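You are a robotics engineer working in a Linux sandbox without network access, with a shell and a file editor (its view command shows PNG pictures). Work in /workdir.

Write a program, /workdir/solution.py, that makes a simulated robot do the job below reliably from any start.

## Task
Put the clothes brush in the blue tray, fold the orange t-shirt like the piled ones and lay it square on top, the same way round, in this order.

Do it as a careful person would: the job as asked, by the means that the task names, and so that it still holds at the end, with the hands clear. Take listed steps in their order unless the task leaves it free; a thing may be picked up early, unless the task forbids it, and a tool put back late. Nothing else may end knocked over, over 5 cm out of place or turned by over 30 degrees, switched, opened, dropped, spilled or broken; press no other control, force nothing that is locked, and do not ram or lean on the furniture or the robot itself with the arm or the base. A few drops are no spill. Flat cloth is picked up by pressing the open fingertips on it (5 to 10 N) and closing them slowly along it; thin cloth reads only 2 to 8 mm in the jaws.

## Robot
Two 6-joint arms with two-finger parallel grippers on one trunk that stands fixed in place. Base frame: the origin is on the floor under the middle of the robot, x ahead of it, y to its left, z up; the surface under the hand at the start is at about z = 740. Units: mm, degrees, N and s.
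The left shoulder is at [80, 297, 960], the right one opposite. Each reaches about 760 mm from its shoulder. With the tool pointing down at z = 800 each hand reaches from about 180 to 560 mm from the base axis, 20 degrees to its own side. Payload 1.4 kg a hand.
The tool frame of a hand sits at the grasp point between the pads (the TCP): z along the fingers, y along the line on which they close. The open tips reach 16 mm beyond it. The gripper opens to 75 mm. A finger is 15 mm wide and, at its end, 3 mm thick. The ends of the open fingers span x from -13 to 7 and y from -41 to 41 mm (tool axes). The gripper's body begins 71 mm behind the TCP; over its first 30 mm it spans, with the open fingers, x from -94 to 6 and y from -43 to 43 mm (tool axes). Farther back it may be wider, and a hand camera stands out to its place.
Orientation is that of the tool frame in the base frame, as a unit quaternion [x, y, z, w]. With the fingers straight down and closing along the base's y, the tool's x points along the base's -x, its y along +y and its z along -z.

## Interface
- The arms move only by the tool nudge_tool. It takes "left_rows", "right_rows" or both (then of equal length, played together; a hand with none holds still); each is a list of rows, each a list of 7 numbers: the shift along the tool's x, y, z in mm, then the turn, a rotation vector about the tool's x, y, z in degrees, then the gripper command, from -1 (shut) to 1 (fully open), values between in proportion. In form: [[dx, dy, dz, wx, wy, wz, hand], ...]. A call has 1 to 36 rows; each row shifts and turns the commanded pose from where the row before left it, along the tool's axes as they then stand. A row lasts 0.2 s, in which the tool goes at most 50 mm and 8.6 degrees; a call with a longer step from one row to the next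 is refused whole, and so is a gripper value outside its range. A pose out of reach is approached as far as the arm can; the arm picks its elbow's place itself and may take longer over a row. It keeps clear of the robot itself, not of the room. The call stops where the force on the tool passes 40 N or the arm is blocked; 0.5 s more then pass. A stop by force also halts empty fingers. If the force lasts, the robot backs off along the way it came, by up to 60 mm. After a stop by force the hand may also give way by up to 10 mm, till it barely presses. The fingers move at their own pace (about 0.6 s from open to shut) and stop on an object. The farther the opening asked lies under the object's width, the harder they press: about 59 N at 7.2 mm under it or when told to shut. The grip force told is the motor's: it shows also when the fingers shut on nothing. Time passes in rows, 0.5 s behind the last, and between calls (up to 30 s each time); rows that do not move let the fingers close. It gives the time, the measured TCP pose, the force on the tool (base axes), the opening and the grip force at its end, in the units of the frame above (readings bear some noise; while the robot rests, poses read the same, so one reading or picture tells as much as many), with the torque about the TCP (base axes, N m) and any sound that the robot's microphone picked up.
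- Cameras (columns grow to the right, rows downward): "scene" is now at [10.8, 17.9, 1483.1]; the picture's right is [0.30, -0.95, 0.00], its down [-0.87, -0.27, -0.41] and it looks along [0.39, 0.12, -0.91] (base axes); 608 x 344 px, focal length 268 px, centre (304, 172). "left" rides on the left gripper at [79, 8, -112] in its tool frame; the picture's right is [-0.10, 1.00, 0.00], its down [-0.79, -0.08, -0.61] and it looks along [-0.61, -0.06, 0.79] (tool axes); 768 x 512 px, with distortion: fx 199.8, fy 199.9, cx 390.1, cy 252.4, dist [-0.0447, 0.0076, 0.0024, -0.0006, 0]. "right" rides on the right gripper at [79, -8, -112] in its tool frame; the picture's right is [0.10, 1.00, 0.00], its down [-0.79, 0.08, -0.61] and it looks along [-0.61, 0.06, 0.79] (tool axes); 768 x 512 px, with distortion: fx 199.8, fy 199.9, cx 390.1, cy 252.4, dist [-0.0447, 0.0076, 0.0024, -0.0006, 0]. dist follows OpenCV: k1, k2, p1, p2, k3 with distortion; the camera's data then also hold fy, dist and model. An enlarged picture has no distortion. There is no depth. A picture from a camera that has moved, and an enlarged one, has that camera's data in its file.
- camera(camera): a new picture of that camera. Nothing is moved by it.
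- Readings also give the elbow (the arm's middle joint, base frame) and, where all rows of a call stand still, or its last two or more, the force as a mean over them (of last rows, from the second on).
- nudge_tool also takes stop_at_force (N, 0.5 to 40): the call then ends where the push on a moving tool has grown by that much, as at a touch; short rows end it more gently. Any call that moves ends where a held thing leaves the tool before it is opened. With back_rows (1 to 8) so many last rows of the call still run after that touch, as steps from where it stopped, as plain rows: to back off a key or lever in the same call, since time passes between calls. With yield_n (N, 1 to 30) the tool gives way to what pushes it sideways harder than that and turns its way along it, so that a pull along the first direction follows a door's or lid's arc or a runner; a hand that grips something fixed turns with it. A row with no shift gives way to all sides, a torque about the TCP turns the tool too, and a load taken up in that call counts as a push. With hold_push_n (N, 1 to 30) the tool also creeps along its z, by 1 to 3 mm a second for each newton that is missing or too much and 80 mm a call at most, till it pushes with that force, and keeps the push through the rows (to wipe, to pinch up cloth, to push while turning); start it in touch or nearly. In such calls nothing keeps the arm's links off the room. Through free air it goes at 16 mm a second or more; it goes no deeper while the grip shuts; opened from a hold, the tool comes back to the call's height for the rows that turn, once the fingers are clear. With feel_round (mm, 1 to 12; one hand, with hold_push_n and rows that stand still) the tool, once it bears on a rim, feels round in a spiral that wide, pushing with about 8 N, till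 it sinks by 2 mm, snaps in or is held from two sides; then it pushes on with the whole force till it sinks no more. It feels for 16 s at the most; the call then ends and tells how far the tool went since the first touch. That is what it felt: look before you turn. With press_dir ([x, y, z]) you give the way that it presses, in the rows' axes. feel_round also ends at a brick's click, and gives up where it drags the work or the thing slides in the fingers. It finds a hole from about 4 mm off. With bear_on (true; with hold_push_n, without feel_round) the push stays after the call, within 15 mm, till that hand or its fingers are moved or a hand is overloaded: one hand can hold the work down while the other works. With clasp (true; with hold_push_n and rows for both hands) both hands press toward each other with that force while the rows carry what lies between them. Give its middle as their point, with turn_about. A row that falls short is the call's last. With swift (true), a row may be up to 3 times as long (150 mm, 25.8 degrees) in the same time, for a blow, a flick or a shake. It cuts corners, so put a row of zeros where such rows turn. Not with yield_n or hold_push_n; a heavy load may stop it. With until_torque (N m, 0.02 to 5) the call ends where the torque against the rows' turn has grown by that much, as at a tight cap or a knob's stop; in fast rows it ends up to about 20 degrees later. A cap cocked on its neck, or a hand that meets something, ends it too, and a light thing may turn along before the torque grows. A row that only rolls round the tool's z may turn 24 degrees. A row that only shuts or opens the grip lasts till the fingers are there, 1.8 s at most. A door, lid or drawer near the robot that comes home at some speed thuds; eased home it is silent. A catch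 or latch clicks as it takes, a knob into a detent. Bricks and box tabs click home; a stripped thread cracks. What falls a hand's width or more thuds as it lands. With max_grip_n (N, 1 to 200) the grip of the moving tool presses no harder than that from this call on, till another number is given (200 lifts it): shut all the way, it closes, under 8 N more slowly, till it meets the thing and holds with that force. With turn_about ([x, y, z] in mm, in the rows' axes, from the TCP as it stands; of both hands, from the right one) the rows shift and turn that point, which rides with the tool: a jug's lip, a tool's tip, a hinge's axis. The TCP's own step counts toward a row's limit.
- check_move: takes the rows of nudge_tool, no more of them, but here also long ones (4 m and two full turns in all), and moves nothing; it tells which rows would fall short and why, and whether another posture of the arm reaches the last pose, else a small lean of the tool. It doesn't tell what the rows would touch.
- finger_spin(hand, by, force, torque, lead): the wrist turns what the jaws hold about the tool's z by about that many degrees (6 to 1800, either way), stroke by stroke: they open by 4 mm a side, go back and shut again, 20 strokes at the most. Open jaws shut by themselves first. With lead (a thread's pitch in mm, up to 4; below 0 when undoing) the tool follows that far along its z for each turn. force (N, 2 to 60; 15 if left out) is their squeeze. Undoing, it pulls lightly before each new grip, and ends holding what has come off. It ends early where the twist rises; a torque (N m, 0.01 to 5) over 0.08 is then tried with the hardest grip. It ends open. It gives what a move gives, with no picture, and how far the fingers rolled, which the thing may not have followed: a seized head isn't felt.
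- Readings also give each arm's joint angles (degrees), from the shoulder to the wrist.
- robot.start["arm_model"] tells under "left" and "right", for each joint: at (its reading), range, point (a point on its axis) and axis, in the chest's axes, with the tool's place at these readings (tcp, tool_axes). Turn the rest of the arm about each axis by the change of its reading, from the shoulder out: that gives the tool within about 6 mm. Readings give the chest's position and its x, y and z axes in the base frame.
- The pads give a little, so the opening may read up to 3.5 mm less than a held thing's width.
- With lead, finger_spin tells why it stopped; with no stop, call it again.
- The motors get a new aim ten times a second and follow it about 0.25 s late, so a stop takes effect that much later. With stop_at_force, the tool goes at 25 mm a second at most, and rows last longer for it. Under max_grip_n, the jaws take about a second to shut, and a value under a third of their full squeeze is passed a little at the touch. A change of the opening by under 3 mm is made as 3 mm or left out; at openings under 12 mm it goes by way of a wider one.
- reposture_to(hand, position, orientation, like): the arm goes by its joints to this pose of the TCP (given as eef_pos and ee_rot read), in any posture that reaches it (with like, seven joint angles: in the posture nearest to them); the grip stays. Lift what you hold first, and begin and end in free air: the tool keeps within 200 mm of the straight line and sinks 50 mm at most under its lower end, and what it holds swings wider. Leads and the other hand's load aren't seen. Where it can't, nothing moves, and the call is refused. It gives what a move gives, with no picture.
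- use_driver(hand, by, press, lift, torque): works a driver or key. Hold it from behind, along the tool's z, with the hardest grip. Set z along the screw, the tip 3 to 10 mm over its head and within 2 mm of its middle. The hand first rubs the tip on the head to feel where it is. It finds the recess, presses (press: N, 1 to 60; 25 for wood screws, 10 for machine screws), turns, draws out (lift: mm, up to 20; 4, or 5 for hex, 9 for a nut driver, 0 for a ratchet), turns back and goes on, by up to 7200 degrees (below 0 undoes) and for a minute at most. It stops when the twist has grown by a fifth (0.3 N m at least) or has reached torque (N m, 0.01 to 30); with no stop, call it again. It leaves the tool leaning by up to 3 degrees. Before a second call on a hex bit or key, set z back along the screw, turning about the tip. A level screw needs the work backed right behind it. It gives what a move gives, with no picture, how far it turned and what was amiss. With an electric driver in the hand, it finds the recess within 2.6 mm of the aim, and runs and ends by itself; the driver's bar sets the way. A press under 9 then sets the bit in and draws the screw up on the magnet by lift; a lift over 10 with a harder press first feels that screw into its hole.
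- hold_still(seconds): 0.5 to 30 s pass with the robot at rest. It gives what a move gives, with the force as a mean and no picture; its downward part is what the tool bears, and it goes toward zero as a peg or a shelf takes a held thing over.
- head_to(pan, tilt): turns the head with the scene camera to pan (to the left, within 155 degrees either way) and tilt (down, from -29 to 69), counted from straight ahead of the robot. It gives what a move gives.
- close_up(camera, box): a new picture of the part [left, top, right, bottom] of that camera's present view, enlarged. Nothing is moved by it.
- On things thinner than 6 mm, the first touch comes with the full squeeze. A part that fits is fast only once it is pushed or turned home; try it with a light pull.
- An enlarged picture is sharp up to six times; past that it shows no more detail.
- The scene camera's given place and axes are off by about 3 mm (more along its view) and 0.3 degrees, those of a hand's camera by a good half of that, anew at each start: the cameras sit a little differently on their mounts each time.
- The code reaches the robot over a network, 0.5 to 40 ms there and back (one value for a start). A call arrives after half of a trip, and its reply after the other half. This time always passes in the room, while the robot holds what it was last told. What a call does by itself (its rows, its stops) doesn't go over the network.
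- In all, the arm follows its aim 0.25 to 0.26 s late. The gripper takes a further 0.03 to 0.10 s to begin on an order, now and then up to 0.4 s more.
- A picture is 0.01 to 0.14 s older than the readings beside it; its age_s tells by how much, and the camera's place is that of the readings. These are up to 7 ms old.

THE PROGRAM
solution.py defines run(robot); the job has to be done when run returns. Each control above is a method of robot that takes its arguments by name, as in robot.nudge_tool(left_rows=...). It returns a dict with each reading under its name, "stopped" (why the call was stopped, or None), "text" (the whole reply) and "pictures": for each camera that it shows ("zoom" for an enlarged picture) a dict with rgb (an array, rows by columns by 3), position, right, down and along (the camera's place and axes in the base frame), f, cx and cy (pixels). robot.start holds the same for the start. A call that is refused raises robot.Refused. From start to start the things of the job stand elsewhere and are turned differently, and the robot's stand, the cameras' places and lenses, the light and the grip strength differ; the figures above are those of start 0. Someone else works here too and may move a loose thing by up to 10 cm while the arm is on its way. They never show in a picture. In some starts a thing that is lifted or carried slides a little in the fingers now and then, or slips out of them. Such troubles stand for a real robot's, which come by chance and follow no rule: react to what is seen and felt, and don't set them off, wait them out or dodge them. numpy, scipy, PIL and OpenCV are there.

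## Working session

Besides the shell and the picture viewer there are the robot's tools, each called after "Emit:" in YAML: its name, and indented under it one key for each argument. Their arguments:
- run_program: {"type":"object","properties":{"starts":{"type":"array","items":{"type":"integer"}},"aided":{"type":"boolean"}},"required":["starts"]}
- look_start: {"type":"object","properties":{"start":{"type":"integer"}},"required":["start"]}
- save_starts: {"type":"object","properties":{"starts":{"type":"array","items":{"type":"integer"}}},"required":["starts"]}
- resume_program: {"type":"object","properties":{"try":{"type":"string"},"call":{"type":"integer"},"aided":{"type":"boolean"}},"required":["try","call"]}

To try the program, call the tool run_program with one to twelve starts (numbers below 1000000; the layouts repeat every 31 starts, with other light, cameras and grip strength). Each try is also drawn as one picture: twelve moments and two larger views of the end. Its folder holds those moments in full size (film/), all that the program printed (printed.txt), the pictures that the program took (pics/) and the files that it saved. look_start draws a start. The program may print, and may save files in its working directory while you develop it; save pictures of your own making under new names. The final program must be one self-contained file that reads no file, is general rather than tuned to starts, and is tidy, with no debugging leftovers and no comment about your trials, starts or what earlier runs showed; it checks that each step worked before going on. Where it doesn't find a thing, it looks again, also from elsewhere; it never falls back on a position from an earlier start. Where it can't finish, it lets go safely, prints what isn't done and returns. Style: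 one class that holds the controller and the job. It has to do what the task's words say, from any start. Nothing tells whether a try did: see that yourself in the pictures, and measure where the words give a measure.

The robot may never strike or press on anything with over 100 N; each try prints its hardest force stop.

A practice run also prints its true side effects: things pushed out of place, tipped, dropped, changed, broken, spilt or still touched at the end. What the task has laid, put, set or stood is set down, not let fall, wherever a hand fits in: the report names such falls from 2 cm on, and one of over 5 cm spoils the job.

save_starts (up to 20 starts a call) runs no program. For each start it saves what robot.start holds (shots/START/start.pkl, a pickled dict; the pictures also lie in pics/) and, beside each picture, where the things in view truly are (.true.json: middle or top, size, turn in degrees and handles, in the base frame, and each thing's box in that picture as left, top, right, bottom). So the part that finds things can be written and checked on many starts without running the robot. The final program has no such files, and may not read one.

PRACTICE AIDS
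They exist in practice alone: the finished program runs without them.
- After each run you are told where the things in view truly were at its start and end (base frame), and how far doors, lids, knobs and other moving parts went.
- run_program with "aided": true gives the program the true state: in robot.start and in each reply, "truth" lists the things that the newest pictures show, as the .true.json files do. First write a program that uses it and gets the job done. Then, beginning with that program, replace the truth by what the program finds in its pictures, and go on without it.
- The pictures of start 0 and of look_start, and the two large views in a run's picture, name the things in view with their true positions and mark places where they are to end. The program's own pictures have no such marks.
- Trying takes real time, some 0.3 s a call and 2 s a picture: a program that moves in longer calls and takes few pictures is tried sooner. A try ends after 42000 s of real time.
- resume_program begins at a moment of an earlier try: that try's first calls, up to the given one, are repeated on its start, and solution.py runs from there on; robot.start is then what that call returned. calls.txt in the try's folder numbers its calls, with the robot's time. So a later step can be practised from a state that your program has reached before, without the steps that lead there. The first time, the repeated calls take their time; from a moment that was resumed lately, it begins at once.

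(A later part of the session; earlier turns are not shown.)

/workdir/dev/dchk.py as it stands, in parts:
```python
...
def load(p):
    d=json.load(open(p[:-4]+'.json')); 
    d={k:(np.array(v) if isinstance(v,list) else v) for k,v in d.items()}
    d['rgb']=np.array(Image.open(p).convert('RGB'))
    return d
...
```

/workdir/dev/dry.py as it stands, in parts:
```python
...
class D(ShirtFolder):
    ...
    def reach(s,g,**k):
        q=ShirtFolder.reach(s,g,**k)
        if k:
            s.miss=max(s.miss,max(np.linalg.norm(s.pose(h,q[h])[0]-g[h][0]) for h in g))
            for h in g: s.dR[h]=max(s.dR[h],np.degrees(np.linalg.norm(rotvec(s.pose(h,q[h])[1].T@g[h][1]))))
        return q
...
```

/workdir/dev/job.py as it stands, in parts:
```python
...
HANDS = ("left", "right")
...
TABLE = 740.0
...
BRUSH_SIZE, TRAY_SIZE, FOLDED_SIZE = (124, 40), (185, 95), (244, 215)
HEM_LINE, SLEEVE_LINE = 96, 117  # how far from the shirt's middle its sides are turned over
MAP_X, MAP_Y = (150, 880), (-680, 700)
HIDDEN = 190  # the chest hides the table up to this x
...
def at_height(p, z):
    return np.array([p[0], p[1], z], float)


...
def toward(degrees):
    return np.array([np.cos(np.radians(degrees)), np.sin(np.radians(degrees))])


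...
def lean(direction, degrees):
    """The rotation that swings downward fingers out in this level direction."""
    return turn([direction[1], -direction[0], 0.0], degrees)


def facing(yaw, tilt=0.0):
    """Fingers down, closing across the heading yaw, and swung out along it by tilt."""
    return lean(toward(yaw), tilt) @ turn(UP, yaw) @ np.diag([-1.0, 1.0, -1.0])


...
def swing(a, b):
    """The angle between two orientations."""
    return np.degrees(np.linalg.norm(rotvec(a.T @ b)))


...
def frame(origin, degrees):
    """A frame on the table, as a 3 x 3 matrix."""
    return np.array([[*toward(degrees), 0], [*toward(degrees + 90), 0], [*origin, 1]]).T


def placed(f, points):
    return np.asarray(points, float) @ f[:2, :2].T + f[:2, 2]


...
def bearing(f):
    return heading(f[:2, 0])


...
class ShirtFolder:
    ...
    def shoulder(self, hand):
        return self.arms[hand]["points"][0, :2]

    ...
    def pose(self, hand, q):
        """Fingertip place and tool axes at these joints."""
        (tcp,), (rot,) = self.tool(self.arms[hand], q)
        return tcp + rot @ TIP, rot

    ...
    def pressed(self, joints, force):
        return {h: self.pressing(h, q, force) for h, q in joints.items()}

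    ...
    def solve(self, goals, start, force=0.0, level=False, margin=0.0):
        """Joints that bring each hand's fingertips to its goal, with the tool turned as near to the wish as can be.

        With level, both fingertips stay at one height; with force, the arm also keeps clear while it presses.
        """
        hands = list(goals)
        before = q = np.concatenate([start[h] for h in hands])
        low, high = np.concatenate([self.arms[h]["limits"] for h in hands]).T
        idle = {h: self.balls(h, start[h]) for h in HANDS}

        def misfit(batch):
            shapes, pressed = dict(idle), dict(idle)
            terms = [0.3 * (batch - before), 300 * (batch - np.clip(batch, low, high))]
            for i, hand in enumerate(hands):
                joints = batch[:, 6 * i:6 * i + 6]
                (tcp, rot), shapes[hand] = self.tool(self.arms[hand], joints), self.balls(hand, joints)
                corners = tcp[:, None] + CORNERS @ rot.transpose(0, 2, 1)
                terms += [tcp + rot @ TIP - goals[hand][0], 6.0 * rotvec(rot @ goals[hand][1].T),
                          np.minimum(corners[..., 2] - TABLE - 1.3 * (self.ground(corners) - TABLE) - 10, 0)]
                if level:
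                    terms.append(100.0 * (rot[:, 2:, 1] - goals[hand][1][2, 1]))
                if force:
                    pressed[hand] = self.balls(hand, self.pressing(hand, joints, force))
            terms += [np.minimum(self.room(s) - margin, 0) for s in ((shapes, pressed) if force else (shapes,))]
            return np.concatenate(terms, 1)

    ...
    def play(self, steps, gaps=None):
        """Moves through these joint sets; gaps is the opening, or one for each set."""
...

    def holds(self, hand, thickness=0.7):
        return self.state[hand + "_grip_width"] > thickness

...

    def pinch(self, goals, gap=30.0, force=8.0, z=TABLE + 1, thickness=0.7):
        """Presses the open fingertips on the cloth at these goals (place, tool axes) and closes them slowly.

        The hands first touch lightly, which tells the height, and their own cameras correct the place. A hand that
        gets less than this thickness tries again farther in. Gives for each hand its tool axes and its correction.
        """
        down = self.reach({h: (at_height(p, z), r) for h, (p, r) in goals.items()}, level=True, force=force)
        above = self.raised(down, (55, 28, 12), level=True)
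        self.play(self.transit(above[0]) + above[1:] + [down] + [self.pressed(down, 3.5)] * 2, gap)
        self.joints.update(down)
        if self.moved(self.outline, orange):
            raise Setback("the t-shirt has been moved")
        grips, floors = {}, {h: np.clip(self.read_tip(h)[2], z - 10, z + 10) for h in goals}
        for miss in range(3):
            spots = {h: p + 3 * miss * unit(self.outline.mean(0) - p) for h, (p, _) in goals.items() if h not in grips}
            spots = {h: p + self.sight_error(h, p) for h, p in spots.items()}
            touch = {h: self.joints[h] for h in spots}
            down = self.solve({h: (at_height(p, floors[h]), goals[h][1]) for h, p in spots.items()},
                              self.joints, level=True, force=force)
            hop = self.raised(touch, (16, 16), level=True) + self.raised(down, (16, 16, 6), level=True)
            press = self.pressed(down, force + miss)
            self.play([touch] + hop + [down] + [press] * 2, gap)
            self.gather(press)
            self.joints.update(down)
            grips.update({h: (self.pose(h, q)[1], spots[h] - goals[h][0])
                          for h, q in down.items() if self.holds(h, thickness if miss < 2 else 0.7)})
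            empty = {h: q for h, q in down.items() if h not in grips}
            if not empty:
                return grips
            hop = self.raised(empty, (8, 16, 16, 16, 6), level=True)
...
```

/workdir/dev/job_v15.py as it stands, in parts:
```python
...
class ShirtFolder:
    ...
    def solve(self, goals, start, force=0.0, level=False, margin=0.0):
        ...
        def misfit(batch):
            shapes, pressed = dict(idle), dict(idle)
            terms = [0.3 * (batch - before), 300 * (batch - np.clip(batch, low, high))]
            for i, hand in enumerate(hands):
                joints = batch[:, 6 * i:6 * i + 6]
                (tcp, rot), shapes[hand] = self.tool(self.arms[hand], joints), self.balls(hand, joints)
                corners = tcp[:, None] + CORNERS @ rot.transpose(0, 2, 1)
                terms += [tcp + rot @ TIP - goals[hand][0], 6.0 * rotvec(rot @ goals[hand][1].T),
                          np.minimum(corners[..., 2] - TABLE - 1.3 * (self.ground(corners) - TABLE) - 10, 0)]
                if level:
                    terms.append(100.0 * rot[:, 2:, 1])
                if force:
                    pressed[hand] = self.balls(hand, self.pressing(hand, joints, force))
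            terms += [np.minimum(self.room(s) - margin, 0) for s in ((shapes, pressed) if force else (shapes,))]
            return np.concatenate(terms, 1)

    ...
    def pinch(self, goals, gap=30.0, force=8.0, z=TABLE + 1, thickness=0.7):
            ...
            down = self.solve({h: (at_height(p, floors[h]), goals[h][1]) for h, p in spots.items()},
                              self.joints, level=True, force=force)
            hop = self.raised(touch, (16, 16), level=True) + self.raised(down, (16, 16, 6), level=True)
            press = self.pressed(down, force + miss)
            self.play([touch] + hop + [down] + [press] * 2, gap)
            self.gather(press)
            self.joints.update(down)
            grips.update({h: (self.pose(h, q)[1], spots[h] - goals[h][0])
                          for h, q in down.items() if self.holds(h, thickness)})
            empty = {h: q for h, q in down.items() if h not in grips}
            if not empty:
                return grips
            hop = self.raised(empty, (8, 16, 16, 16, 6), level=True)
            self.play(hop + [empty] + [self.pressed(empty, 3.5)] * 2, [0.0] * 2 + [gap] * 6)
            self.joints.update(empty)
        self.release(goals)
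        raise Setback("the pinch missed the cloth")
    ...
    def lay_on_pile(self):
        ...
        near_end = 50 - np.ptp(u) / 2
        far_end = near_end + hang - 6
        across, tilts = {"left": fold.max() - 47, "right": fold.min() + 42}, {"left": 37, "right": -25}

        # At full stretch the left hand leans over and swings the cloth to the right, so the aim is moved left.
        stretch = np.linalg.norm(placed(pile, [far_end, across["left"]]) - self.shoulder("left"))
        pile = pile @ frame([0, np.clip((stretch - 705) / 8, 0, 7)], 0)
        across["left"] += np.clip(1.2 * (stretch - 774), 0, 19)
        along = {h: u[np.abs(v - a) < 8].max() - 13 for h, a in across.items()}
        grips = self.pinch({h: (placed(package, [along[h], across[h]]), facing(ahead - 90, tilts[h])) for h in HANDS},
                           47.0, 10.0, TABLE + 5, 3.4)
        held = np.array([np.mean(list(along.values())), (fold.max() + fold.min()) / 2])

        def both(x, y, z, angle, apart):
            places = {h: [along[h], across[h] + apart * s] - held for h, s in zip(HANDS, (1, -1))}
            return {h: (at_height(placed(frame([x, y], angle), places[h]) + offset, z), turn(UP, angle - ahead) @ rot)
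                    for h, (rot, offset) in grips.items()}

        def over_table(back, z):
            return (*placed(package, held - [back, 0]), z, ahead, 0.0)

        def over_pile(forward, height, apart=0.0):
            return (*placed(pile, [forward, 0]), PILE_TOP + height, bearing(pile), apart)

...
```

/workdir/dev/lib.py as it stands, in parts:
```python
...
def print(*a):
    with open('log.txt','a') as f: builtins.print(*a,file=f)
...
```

```bash
cd /workdir; sed -n 54,56p runs/084_start854/log.txt | sed 's/(the readings.*measured one//'; sed -n 63,70p runs/084_start854/log.txt | cut -c1-150; sed -n 94p runs/084_start856/log.txt | sed 's/(the readings.*measured one//'; echo; grep -l "passed its limit" runs/0[4-9]*/log.txt | tr '\n' ' '; echo; grep -h "passed its limit" runs/0[4-9]*/log.txt | grep -v '!\|SETB' | sed 's/(the readings.*measured one//' | cut -c1-220; echo; for d in runs/084*; do grep -h "^packframe" $d/log.txt | tail -1 | tr '\n' ' '; grep -h "^sight" $d/log.txt | tail -2 | tr '\n' ' ';  grep -h " gather " $d/log.txt | tail -1 | grep -o "z\[[^]]*\]" | tr '\n' ' '; echo; done; ls runs/084_start854/*.png
```

```text
69 [127.8/547] pinch  | l [498 -81 740] z[ 0.36 -0.24 -0.9 ] F[0 0 4] w29.6
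sight left [498. -81.] [ 3. -3.]
72 [130.4/567] pinch stopped in row 9 (left hand): the force on the tool passed its limit at 48 N  | l [503 -86 740] z[ 0.37 -0.24 -0.9 ] F[ 2 -1  2] w29.6
77 [144.5/605] pinch  | l [498 -70 740] z[ 0.35 -0.24 -0.91] F[ 0 -1  2] w30.2
sight left [503. -71.] [ 6. -1.]
80 [147.0/631] pinch  | l [504 -74 738] z[ 0.35 -0.23 -0.91] F[-2  0  8] w30.2
81 [153.8/718] gather  | l [508 -72 738] z[ 0.36 -0.22 -0.91] F[-4  3  7] w2.6
82 [157.2/761] flip  | l [554 184 764] z[ 0.18 -0.64 -0.75] F[-5  0  2] w2.6
83 [159.5/785] release  | l [537 224 832] z[ 0.16 -0.64 -0.76] F[ 0  0 -2] w24.7
84 [162.1/787] park  | l [327 544 938] z[ 0.15  0.07 -0.99] F[4 3 2] w74.9
shirt [175. 135.] 1.6 L [57, 80, 85, 89, 91, 92, 93, 88, 85] R [87, 88, 89, 91, 90, 91, 94, 90, 96]
106 [238.5/1762] pinch stopped in row 9 (right hand): the force on the tool passed its limit at 53 N  | l [482 115 749] z[-0.18 -0.64 -0.74] F[1 0 0] w47.0 | r [494  -1 754] z[ 0.42 -0.3  -0.86] F[-2  0  0] w47.0

runs/084_start854/log.txt runs/084_start856/log.txt 
72 [130.4/567] pinch stopped in row 9 (left hand): the force on the tool passed its limit at 48 N  | l [503 -86 740] z[ 0.37 -0.24 -0.9 ] F[ 2 -1  2] w29.6
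106 [238.5/1762] pinch stopped in row 9 (right hand): the force on the tool passed its limit at 53 N  | l [482 115 749] z[-0.18 -0.64 -0.74] F[1 0 0] w47.0 | r [494  -1 754] z[ 0.42 -0.3  -0.86] F[-2  0  0] w47.0

packframe [384.  53.] 175.6 [244. 200.] sight left [494.  92.] [-7.  1.] sight right [489.  -8.] [-3. -1.] z[-0.18 -0.61 -0.77] z[-0.17  0.47 -0.87] 
packframe [386.  51.] 177.9 [256. 196.] sight left [501. 112.] [-7.  5.] sight right [497.  -9.] [-9. -0.] z[-0.17 -0.61 -0.78] z[-0.18  0.46 -0.87] 
packframe [374.  58.] 174.2 [240. 193.] sight left [484.  96.] [-1.  2.] sight right [475.  -4.] [-8.  3.] z[-0.2  -0.59 -0.78] z[-0.18  0.47 -0.86] 
packframe [385.  57.] 178.4 [245. 196.] sight left [495. 113.] [-4.  6.] sight right [491.  -1.] [-4. -1.] z[-0.15 -0.62 -0.77] z[-0.17  0.46 -0.87] 
packframe [374.  51.] -178.7 [244. 198.] sight left [482. 105.] [-2.  5.] sight right [484.   5.] [-1. -3.] z[-0.11 -0.66 -0.74] z[-0.18  0.24 -0.95] 
packframe [384.  56.] -177.8 [248. 198.] sight left [492. 109.] [-7. -1.] sight right [496.   3.] [-8. -0.] z[-0.11 -0.63 -0.77] z[-0.18  0.45 -0.87] 
packframe [373.  50.] -177.9 [250. 198.] sight left [481. 101.] [-6. -1.] sight right [484.  -0.] [-5.  1.] z[-0.12 -0.63 -0.77] z[-0.19  0.43 -0.88] 
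packframe [383.  67.] -177.4 [253. 199.] sight left [491. 124.] [-11.   1.] sight right [496.  25.] [-5.  4.] z[-0.12 -0.61 -0.78] z[-0.2   0.2  -0.96] 
packframe [404.  45.] 176.8 [250. 199.] sight left [517.  84.] [-1.  1.] sight right [510. -18.] [ -6. -16.] z[-0.18 -0.61 -0.77] z[ 0.32 -0.37 -0.87] 
packframe [386.  91.] 179.3 [244. 194.] sight left [494. 136.] [-9. -0.] sight right [493.  35.] [-6. -4.] z[-0.15 -0.61 -0.78] z[-0.19  0.44 -0.88] 
packframe [379.  47.] -178.8 [250. 204.] sight left [489. 102.] [-5. -0.] sight right [492. -10.] [-8. -2.] z[-0.13 -0.63 -0.77] z[-0.18  0.24 -0.95] 
packframe [385.  63.] 178.9 [245. 195.] sight left [492. 107.] [-8.  3.] sight right [491.   6.] [-9. -2.] z[-0.15 -0.62 -0.77] z[-0.19  0.45 -0.87] 
runs/084_start854/c05_move_brush.png
runs/084_start854/c06_move_brush.png
runs/084_start854/c09_pinch.png
runs/084_start854/c11_pinch.png
runs/084_start854/c13_pinch.png
runs/084_start854/c15_pinch.png
runs/084_start854/c17_pinch.png
runs/084_start854/c20_pinch.png
runs/084_start854/c25_pinch.png
runs/084_start854/film.png
runs/084_start854/h09_left.png
runs/084_start854/h11_left.png
runs/084_start854/h13_left.png
runs/084_start854/h15_left.png
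runs/084_start854/h17_left.png
runs/084_start854/h20_left.png
runs/084_start854/h20_right.png
runs/084_start854/h25_left.png
runs/084_start854/h25_right.png
runs/084_start854/x01_run.png
runs/084_start854/x02_calibrate.png
runs/084_start854/x03_calibrate.png
runs/084_start854/x04_stow_brush.png
runs/084_start854/x07_stow_brush.png
runs/084_start854/x08_measure_shirt.png
runs/084_start854/x10_fold_side.png
runs/084_start854/x12_fold_side.png
runs/084_start854/x14_fold_side.png
runs/084_start854/x16_fold_side.png
runs/084_start854/x18_fold_side.png
runs/084_start854/x19_move_shirt.png
runs/084_start854/x21_fold_in_half.png
runs/084_start854/x22_follow_package.png
runs/084_start854/x24_print.png
runs/084_start854/x26_stack_shirt.png
runs/084_start854/x28_print.png
```

```bash
cd /workdir/dev; cat > sep.py <<'E'
from dry import *
import pickle,glob
marks=[pickle.load(open(f,'rb')) for f in sorted(glob.glob('/workdir/runs/084*/mark_turned.pkl'))]
for sep in (88,94,100,106,112,118):
  out=[]
  for m in marks:
    c=D(); c.arms=m['arms']; c.models=m['models']; c.things=m['things']; c.rest=m['rest']; c.joints.update(c.rest)
    P=m['shirt']@frame([0,0],180); a=bearing(P); sl=lean(toward(a),-8)
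    g={h:(at_height(placed(P,[110,s*sep/2]),745),sl@facing(a-90,t)) for h,s,t in (('left',1,37),('right',-1,-25))}
    q=c.reach(g,level=True,force=10.)
    out.append('%2.0f/%2.0f'%tuple(swing(c.pose(h,q[h])[1],g[h][1]) for h in HANDS))
  print(sep,*out)
E
python sep.py
```

```text
88  0/ 8  0/ 6  0/ 8  0/ 4  5/13  4/87  1/81  0/14  1/93  2/97  0/12  0/ 6
94  0/ 7  0/ 7  0/ 8  9/84  7/13  1/86  0/79  0/14  0/92  0/ 7  0/12  0/ 5
100  0/ 7  0/ 6  0/ 7  0/ 3  6/13  0/85  0/78  0/13  0/91  0/ 7  0/12  0/ 5
106  0/ 6  0/ 5  0/ 7  0/ 3  4/12  0/ 0  0/77  1/81  0/90  0/ 6  0/12  0/ 5
112  0/ 6  0/ 5  0/30  0/ 2  1/12  0/ 0  0/ 1  0/80  0/89  0/ 6  0/12  0/ 4
118  0/ 6  0/ 5  0/ 7  0/ 2  0/12  0/ 0  0/ 0  0/13  0/88  0/ 5  0/12  0/ 4
```

```bash
cd /workdir/dev; cat > sep2.py <<'E'
from dry import *
import pickle,glob
marks=[pickle.load(open(f,'rb')) for f in sorted(glob.glob('/workdir/runs/084*/mark_turned.pkl'))]
np.set_printoptions(suppress=True,linewidth=200)
print(np.degrees(marks[0]['arms']['right']['limits']).round().T)
for roll in (0,4,8):
  for sep in (100,112):
    out=[]
    for m in marks:
      c=D(); c.arms=m['arms']; c.models=m['models']; c.things=m['things']; c.rest=m['rest']; c.joints.update(c.rest)
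      P=m['shirt']@frame([0,0],180); a=bearing(P); sl=lean(toward(a),-roll)
      g={'right':(at_height(placed(P,[110,-sep/2]),745),sl@facing(a-90,-25))}
      q=c.reach(g,level=True,force=10.)['right']
      out.append('%2.0f'%swing(c.pose('right',q)[1],g['right'][1]))
      if sep==100 and roll!=4 and m is not marks[1] and marks.index(m) in (0,4,6,7,8,10) if False else False: pass
      if sep==100 and roll!=4 and len(out) in (1,5,7,8,9,11): print('   ',g['right'][0].round(),round(a),np.degrees(q).round(),out[-1])
    print(roll,sep,*out)
E
python sep2.py
```

```text
[[-144.  -84.   34.  -84.    6. -114.]
 [ 169.  114.  171.   84.  174.  114.]]
    [490.  -6. 745.] -4 [ 23.  55.  83.  29.  66. 114.]  7
    [485.   4. 745.] 1 [ 27.  61.  68.  45.  76. 112.]  9
    [484.   4. 745.] 2 [ 24.  57.  78.  34.  66. 114.]  2
    [495.  22. 745.] 3 [ 27.  61.  67.  43.  75. 114.] 10
    [511. -11. 745.] -3 [ 20.  65.  64.  45.  63. 114.]  5
    [490.  -0. 745.] 1 [ 26.  58.  74.  41.  75. 113.]  9
0 100  7  7  8  4  9  0  2 10  5  5  9  5
0 112  7  6  8  3  9  0  1  9  4  4  9  5
4 100  7  6  9  3 10  0  1 12 81  5 10  6
4 112  7  6  8  3 10 73  1 11 80  6 10  4
    [490.  -6. 745.] -4 [ 22.  61.  70.  44.  64. 114.]  7
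    [485.   4. 745.] 1 [ 27.  70.  48.  63.  75. 114.] 12
    [484.   4. 745.] 2 [ 41.  75.  34.  69. 116.  73.] 78
    [495.  22. 745.] 3 [ 27.  72.  45.  64.  75. 114.] 13
    [511. -11. 745.] -3 [ 39.  77.  34.  64. 121.  66.] 91
    [490.  -0. 745.] 1 [ 26.  67.  55.  59.  74. 114.] 12
8 100  7  6  7  3 12 85 78 13 91  7 12  5
8 112  6  5 30  2 12  0  1 80 89  6 12  4
```

```bash
cd /workdir/dev; cp job_v15.py job.py; python - <<'E'
s=open('job.py').read()
def rep(a,b):
    global s
    assert s.count(a)==1,a
    s=s.replace(a,b)
rep("HEM_LINE, SLEEVE_LINE = 96, 117","HEM_LINE, SLEEVE_LINE = 96, 113")
rep("terms.append(100.0 * rot[:, 2:, 1])","terms.append(100.0 * (rot[:, 2:, 1] - goals[hand][1][2, 1]))")
rep("With level, both fingertips stay at one height; with force, the arm also keeps clear while it presses.",
    "With level, the line between the fingertips keeps its slope; with force, the arm also keeps clear as it presses.")
rep("""        The hands first touch lightly, which tells the height, and their own cameras correct the place. A hand that
        gets less than this thickness tries again farther in. Gives for each hand its tool axes and its correction.
""","""        The hands first touch lightly, which tells the height, and their own cameras correct the place. A hand that
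        gets less than this thickness tries twice more, farther in. Gives for each hand its tool axes and correction.
""")
rep("self.play([touch] + hop + [down] + [press] * 2, gap)","self.play([touch] + hop + [down] * 2 + [self.pressed(down, 3.5)] + [press] * 2, gap)")
rep("for h, q in down.items() if self.holds(h, thickness)})","for h, q in down.items() if self.holds(h, thickness if miss < 2 else ONE_LAYER)})")
rep("def holds(self, hand, thickness=0.7):","def holds(self, hand, thickness=ONE_LAYER):")
rep("z=TABLE + 1, thickness=0.7):","z=TABLE + 1, thickness=ONE_LAYER):")
rep("MAP_X, MAP_Y = (150","ONE_LAYER, ALL_LAYERS = 0.7, 4.5  # the least that the jaws read with any cloth, and with a folded-in side too\nMAP_X, MAP_Y = (150")
rep("""        along = {h: u[np.abs(v - a) < 8].max() - 13 for h, a in across.items()}
        grips = self.pinch({h: (placed(package, [along[h], across[h]]), facing(ahead - 90, tilts[h])) for h in HANDS},
                           47.0, 10.0, TABLE + 5, 3.4)
""","""        along = {h: u[np.abs(v - a) < 8].max() - 13 for h, a in across.items()}

        # The leaning left hand bites less deeply, so its outer finger dips to the table beyond the fold.
        dips = {"left": lean(toward(ahead), -8), "right": np.eye(3)}
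        bites = {h: (placed(package, [along[h], across[h]]), dips[h] @ facing(ahead - 90, tilts[h])) for h in HANDS}
        grips = self.pinch(bites, 47.0, 10.0, TABLE + 5, ALL_LAYERS)
        grips = {h: (dips[h].T @ rot, offset) for h, (rot, offset) in grips.items()}
""")
open('job.py','w').write(s)
E
awk 'length>120{print FILENAME": "FNR}' job.py; python -m pyflakes job.py 2>/dev/null
cat > sep3.py <<'E'
from dry import *
import pickle,glob,itertools
marks=[pickle.load(open(f,'rb')) for f in sorted(glob.glob('/workdir/runs/084*/mark_turned.pkl')+glob.glob('/workdir/runs/058*/mark_turned.pkl'))]
rng=np.random.default_rng(0); bad=[]; n=0; worst=np.zeros(2)
for m in marks:
  for k in range(14):
    c=D(); c.arms=m['arms']; c.models=m['models']; c.things=m['things']; c.rest=m['rest']; c.joints.update(c.rest)
    S=frame(m['shirt'][:2,2]+rng.normal(0,14,2),178+rng.normal(0,5))
    if np.linalg.norm(placed(S,[-112,55])-c.shoulder('right'))>=550: continue
    P=S@frame([0,0],180); a=bearing(P); sep=rng.uniform(92,118); n+=1
    g={h:(at_height(placed(P,[110,s*sep/2-2.5]),745),lean(toward(a),-r)@facing(a-90,t)) for h,s,t,r in (('left',1,37,8),('right',-1,-25,0))}
    q=c.reach(g,level=True,force=10.); d=np.array([swing(c.pose(h,q[h])[1],g[h][1]) for h in HANDS])
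    if d.max()>22: bad.append((S[:2,2].round().tolist(),round(a),round(sep),d.round().tolist(),round(np.linalg.norm(placed(S,[-112,55])-c.shoulder('right')))))
    else: worst=np.maximum(worst,d)
print(n,len(bad),worst); print(*bad,sep='\n')
E
python sep3.py
```

```text
312 2 [ 6.10140995 21.44949122]
([394.0, 90.0], -21, 102, [2.0, 27.0], 508)
([369.0, 47.0], -21, 100, [0.0, 23.0], 470)
```

```bash
cd /workdir/dev; cp job.py job_v16.py; cp job.py ../solution.py
```

```text
(no output)
```

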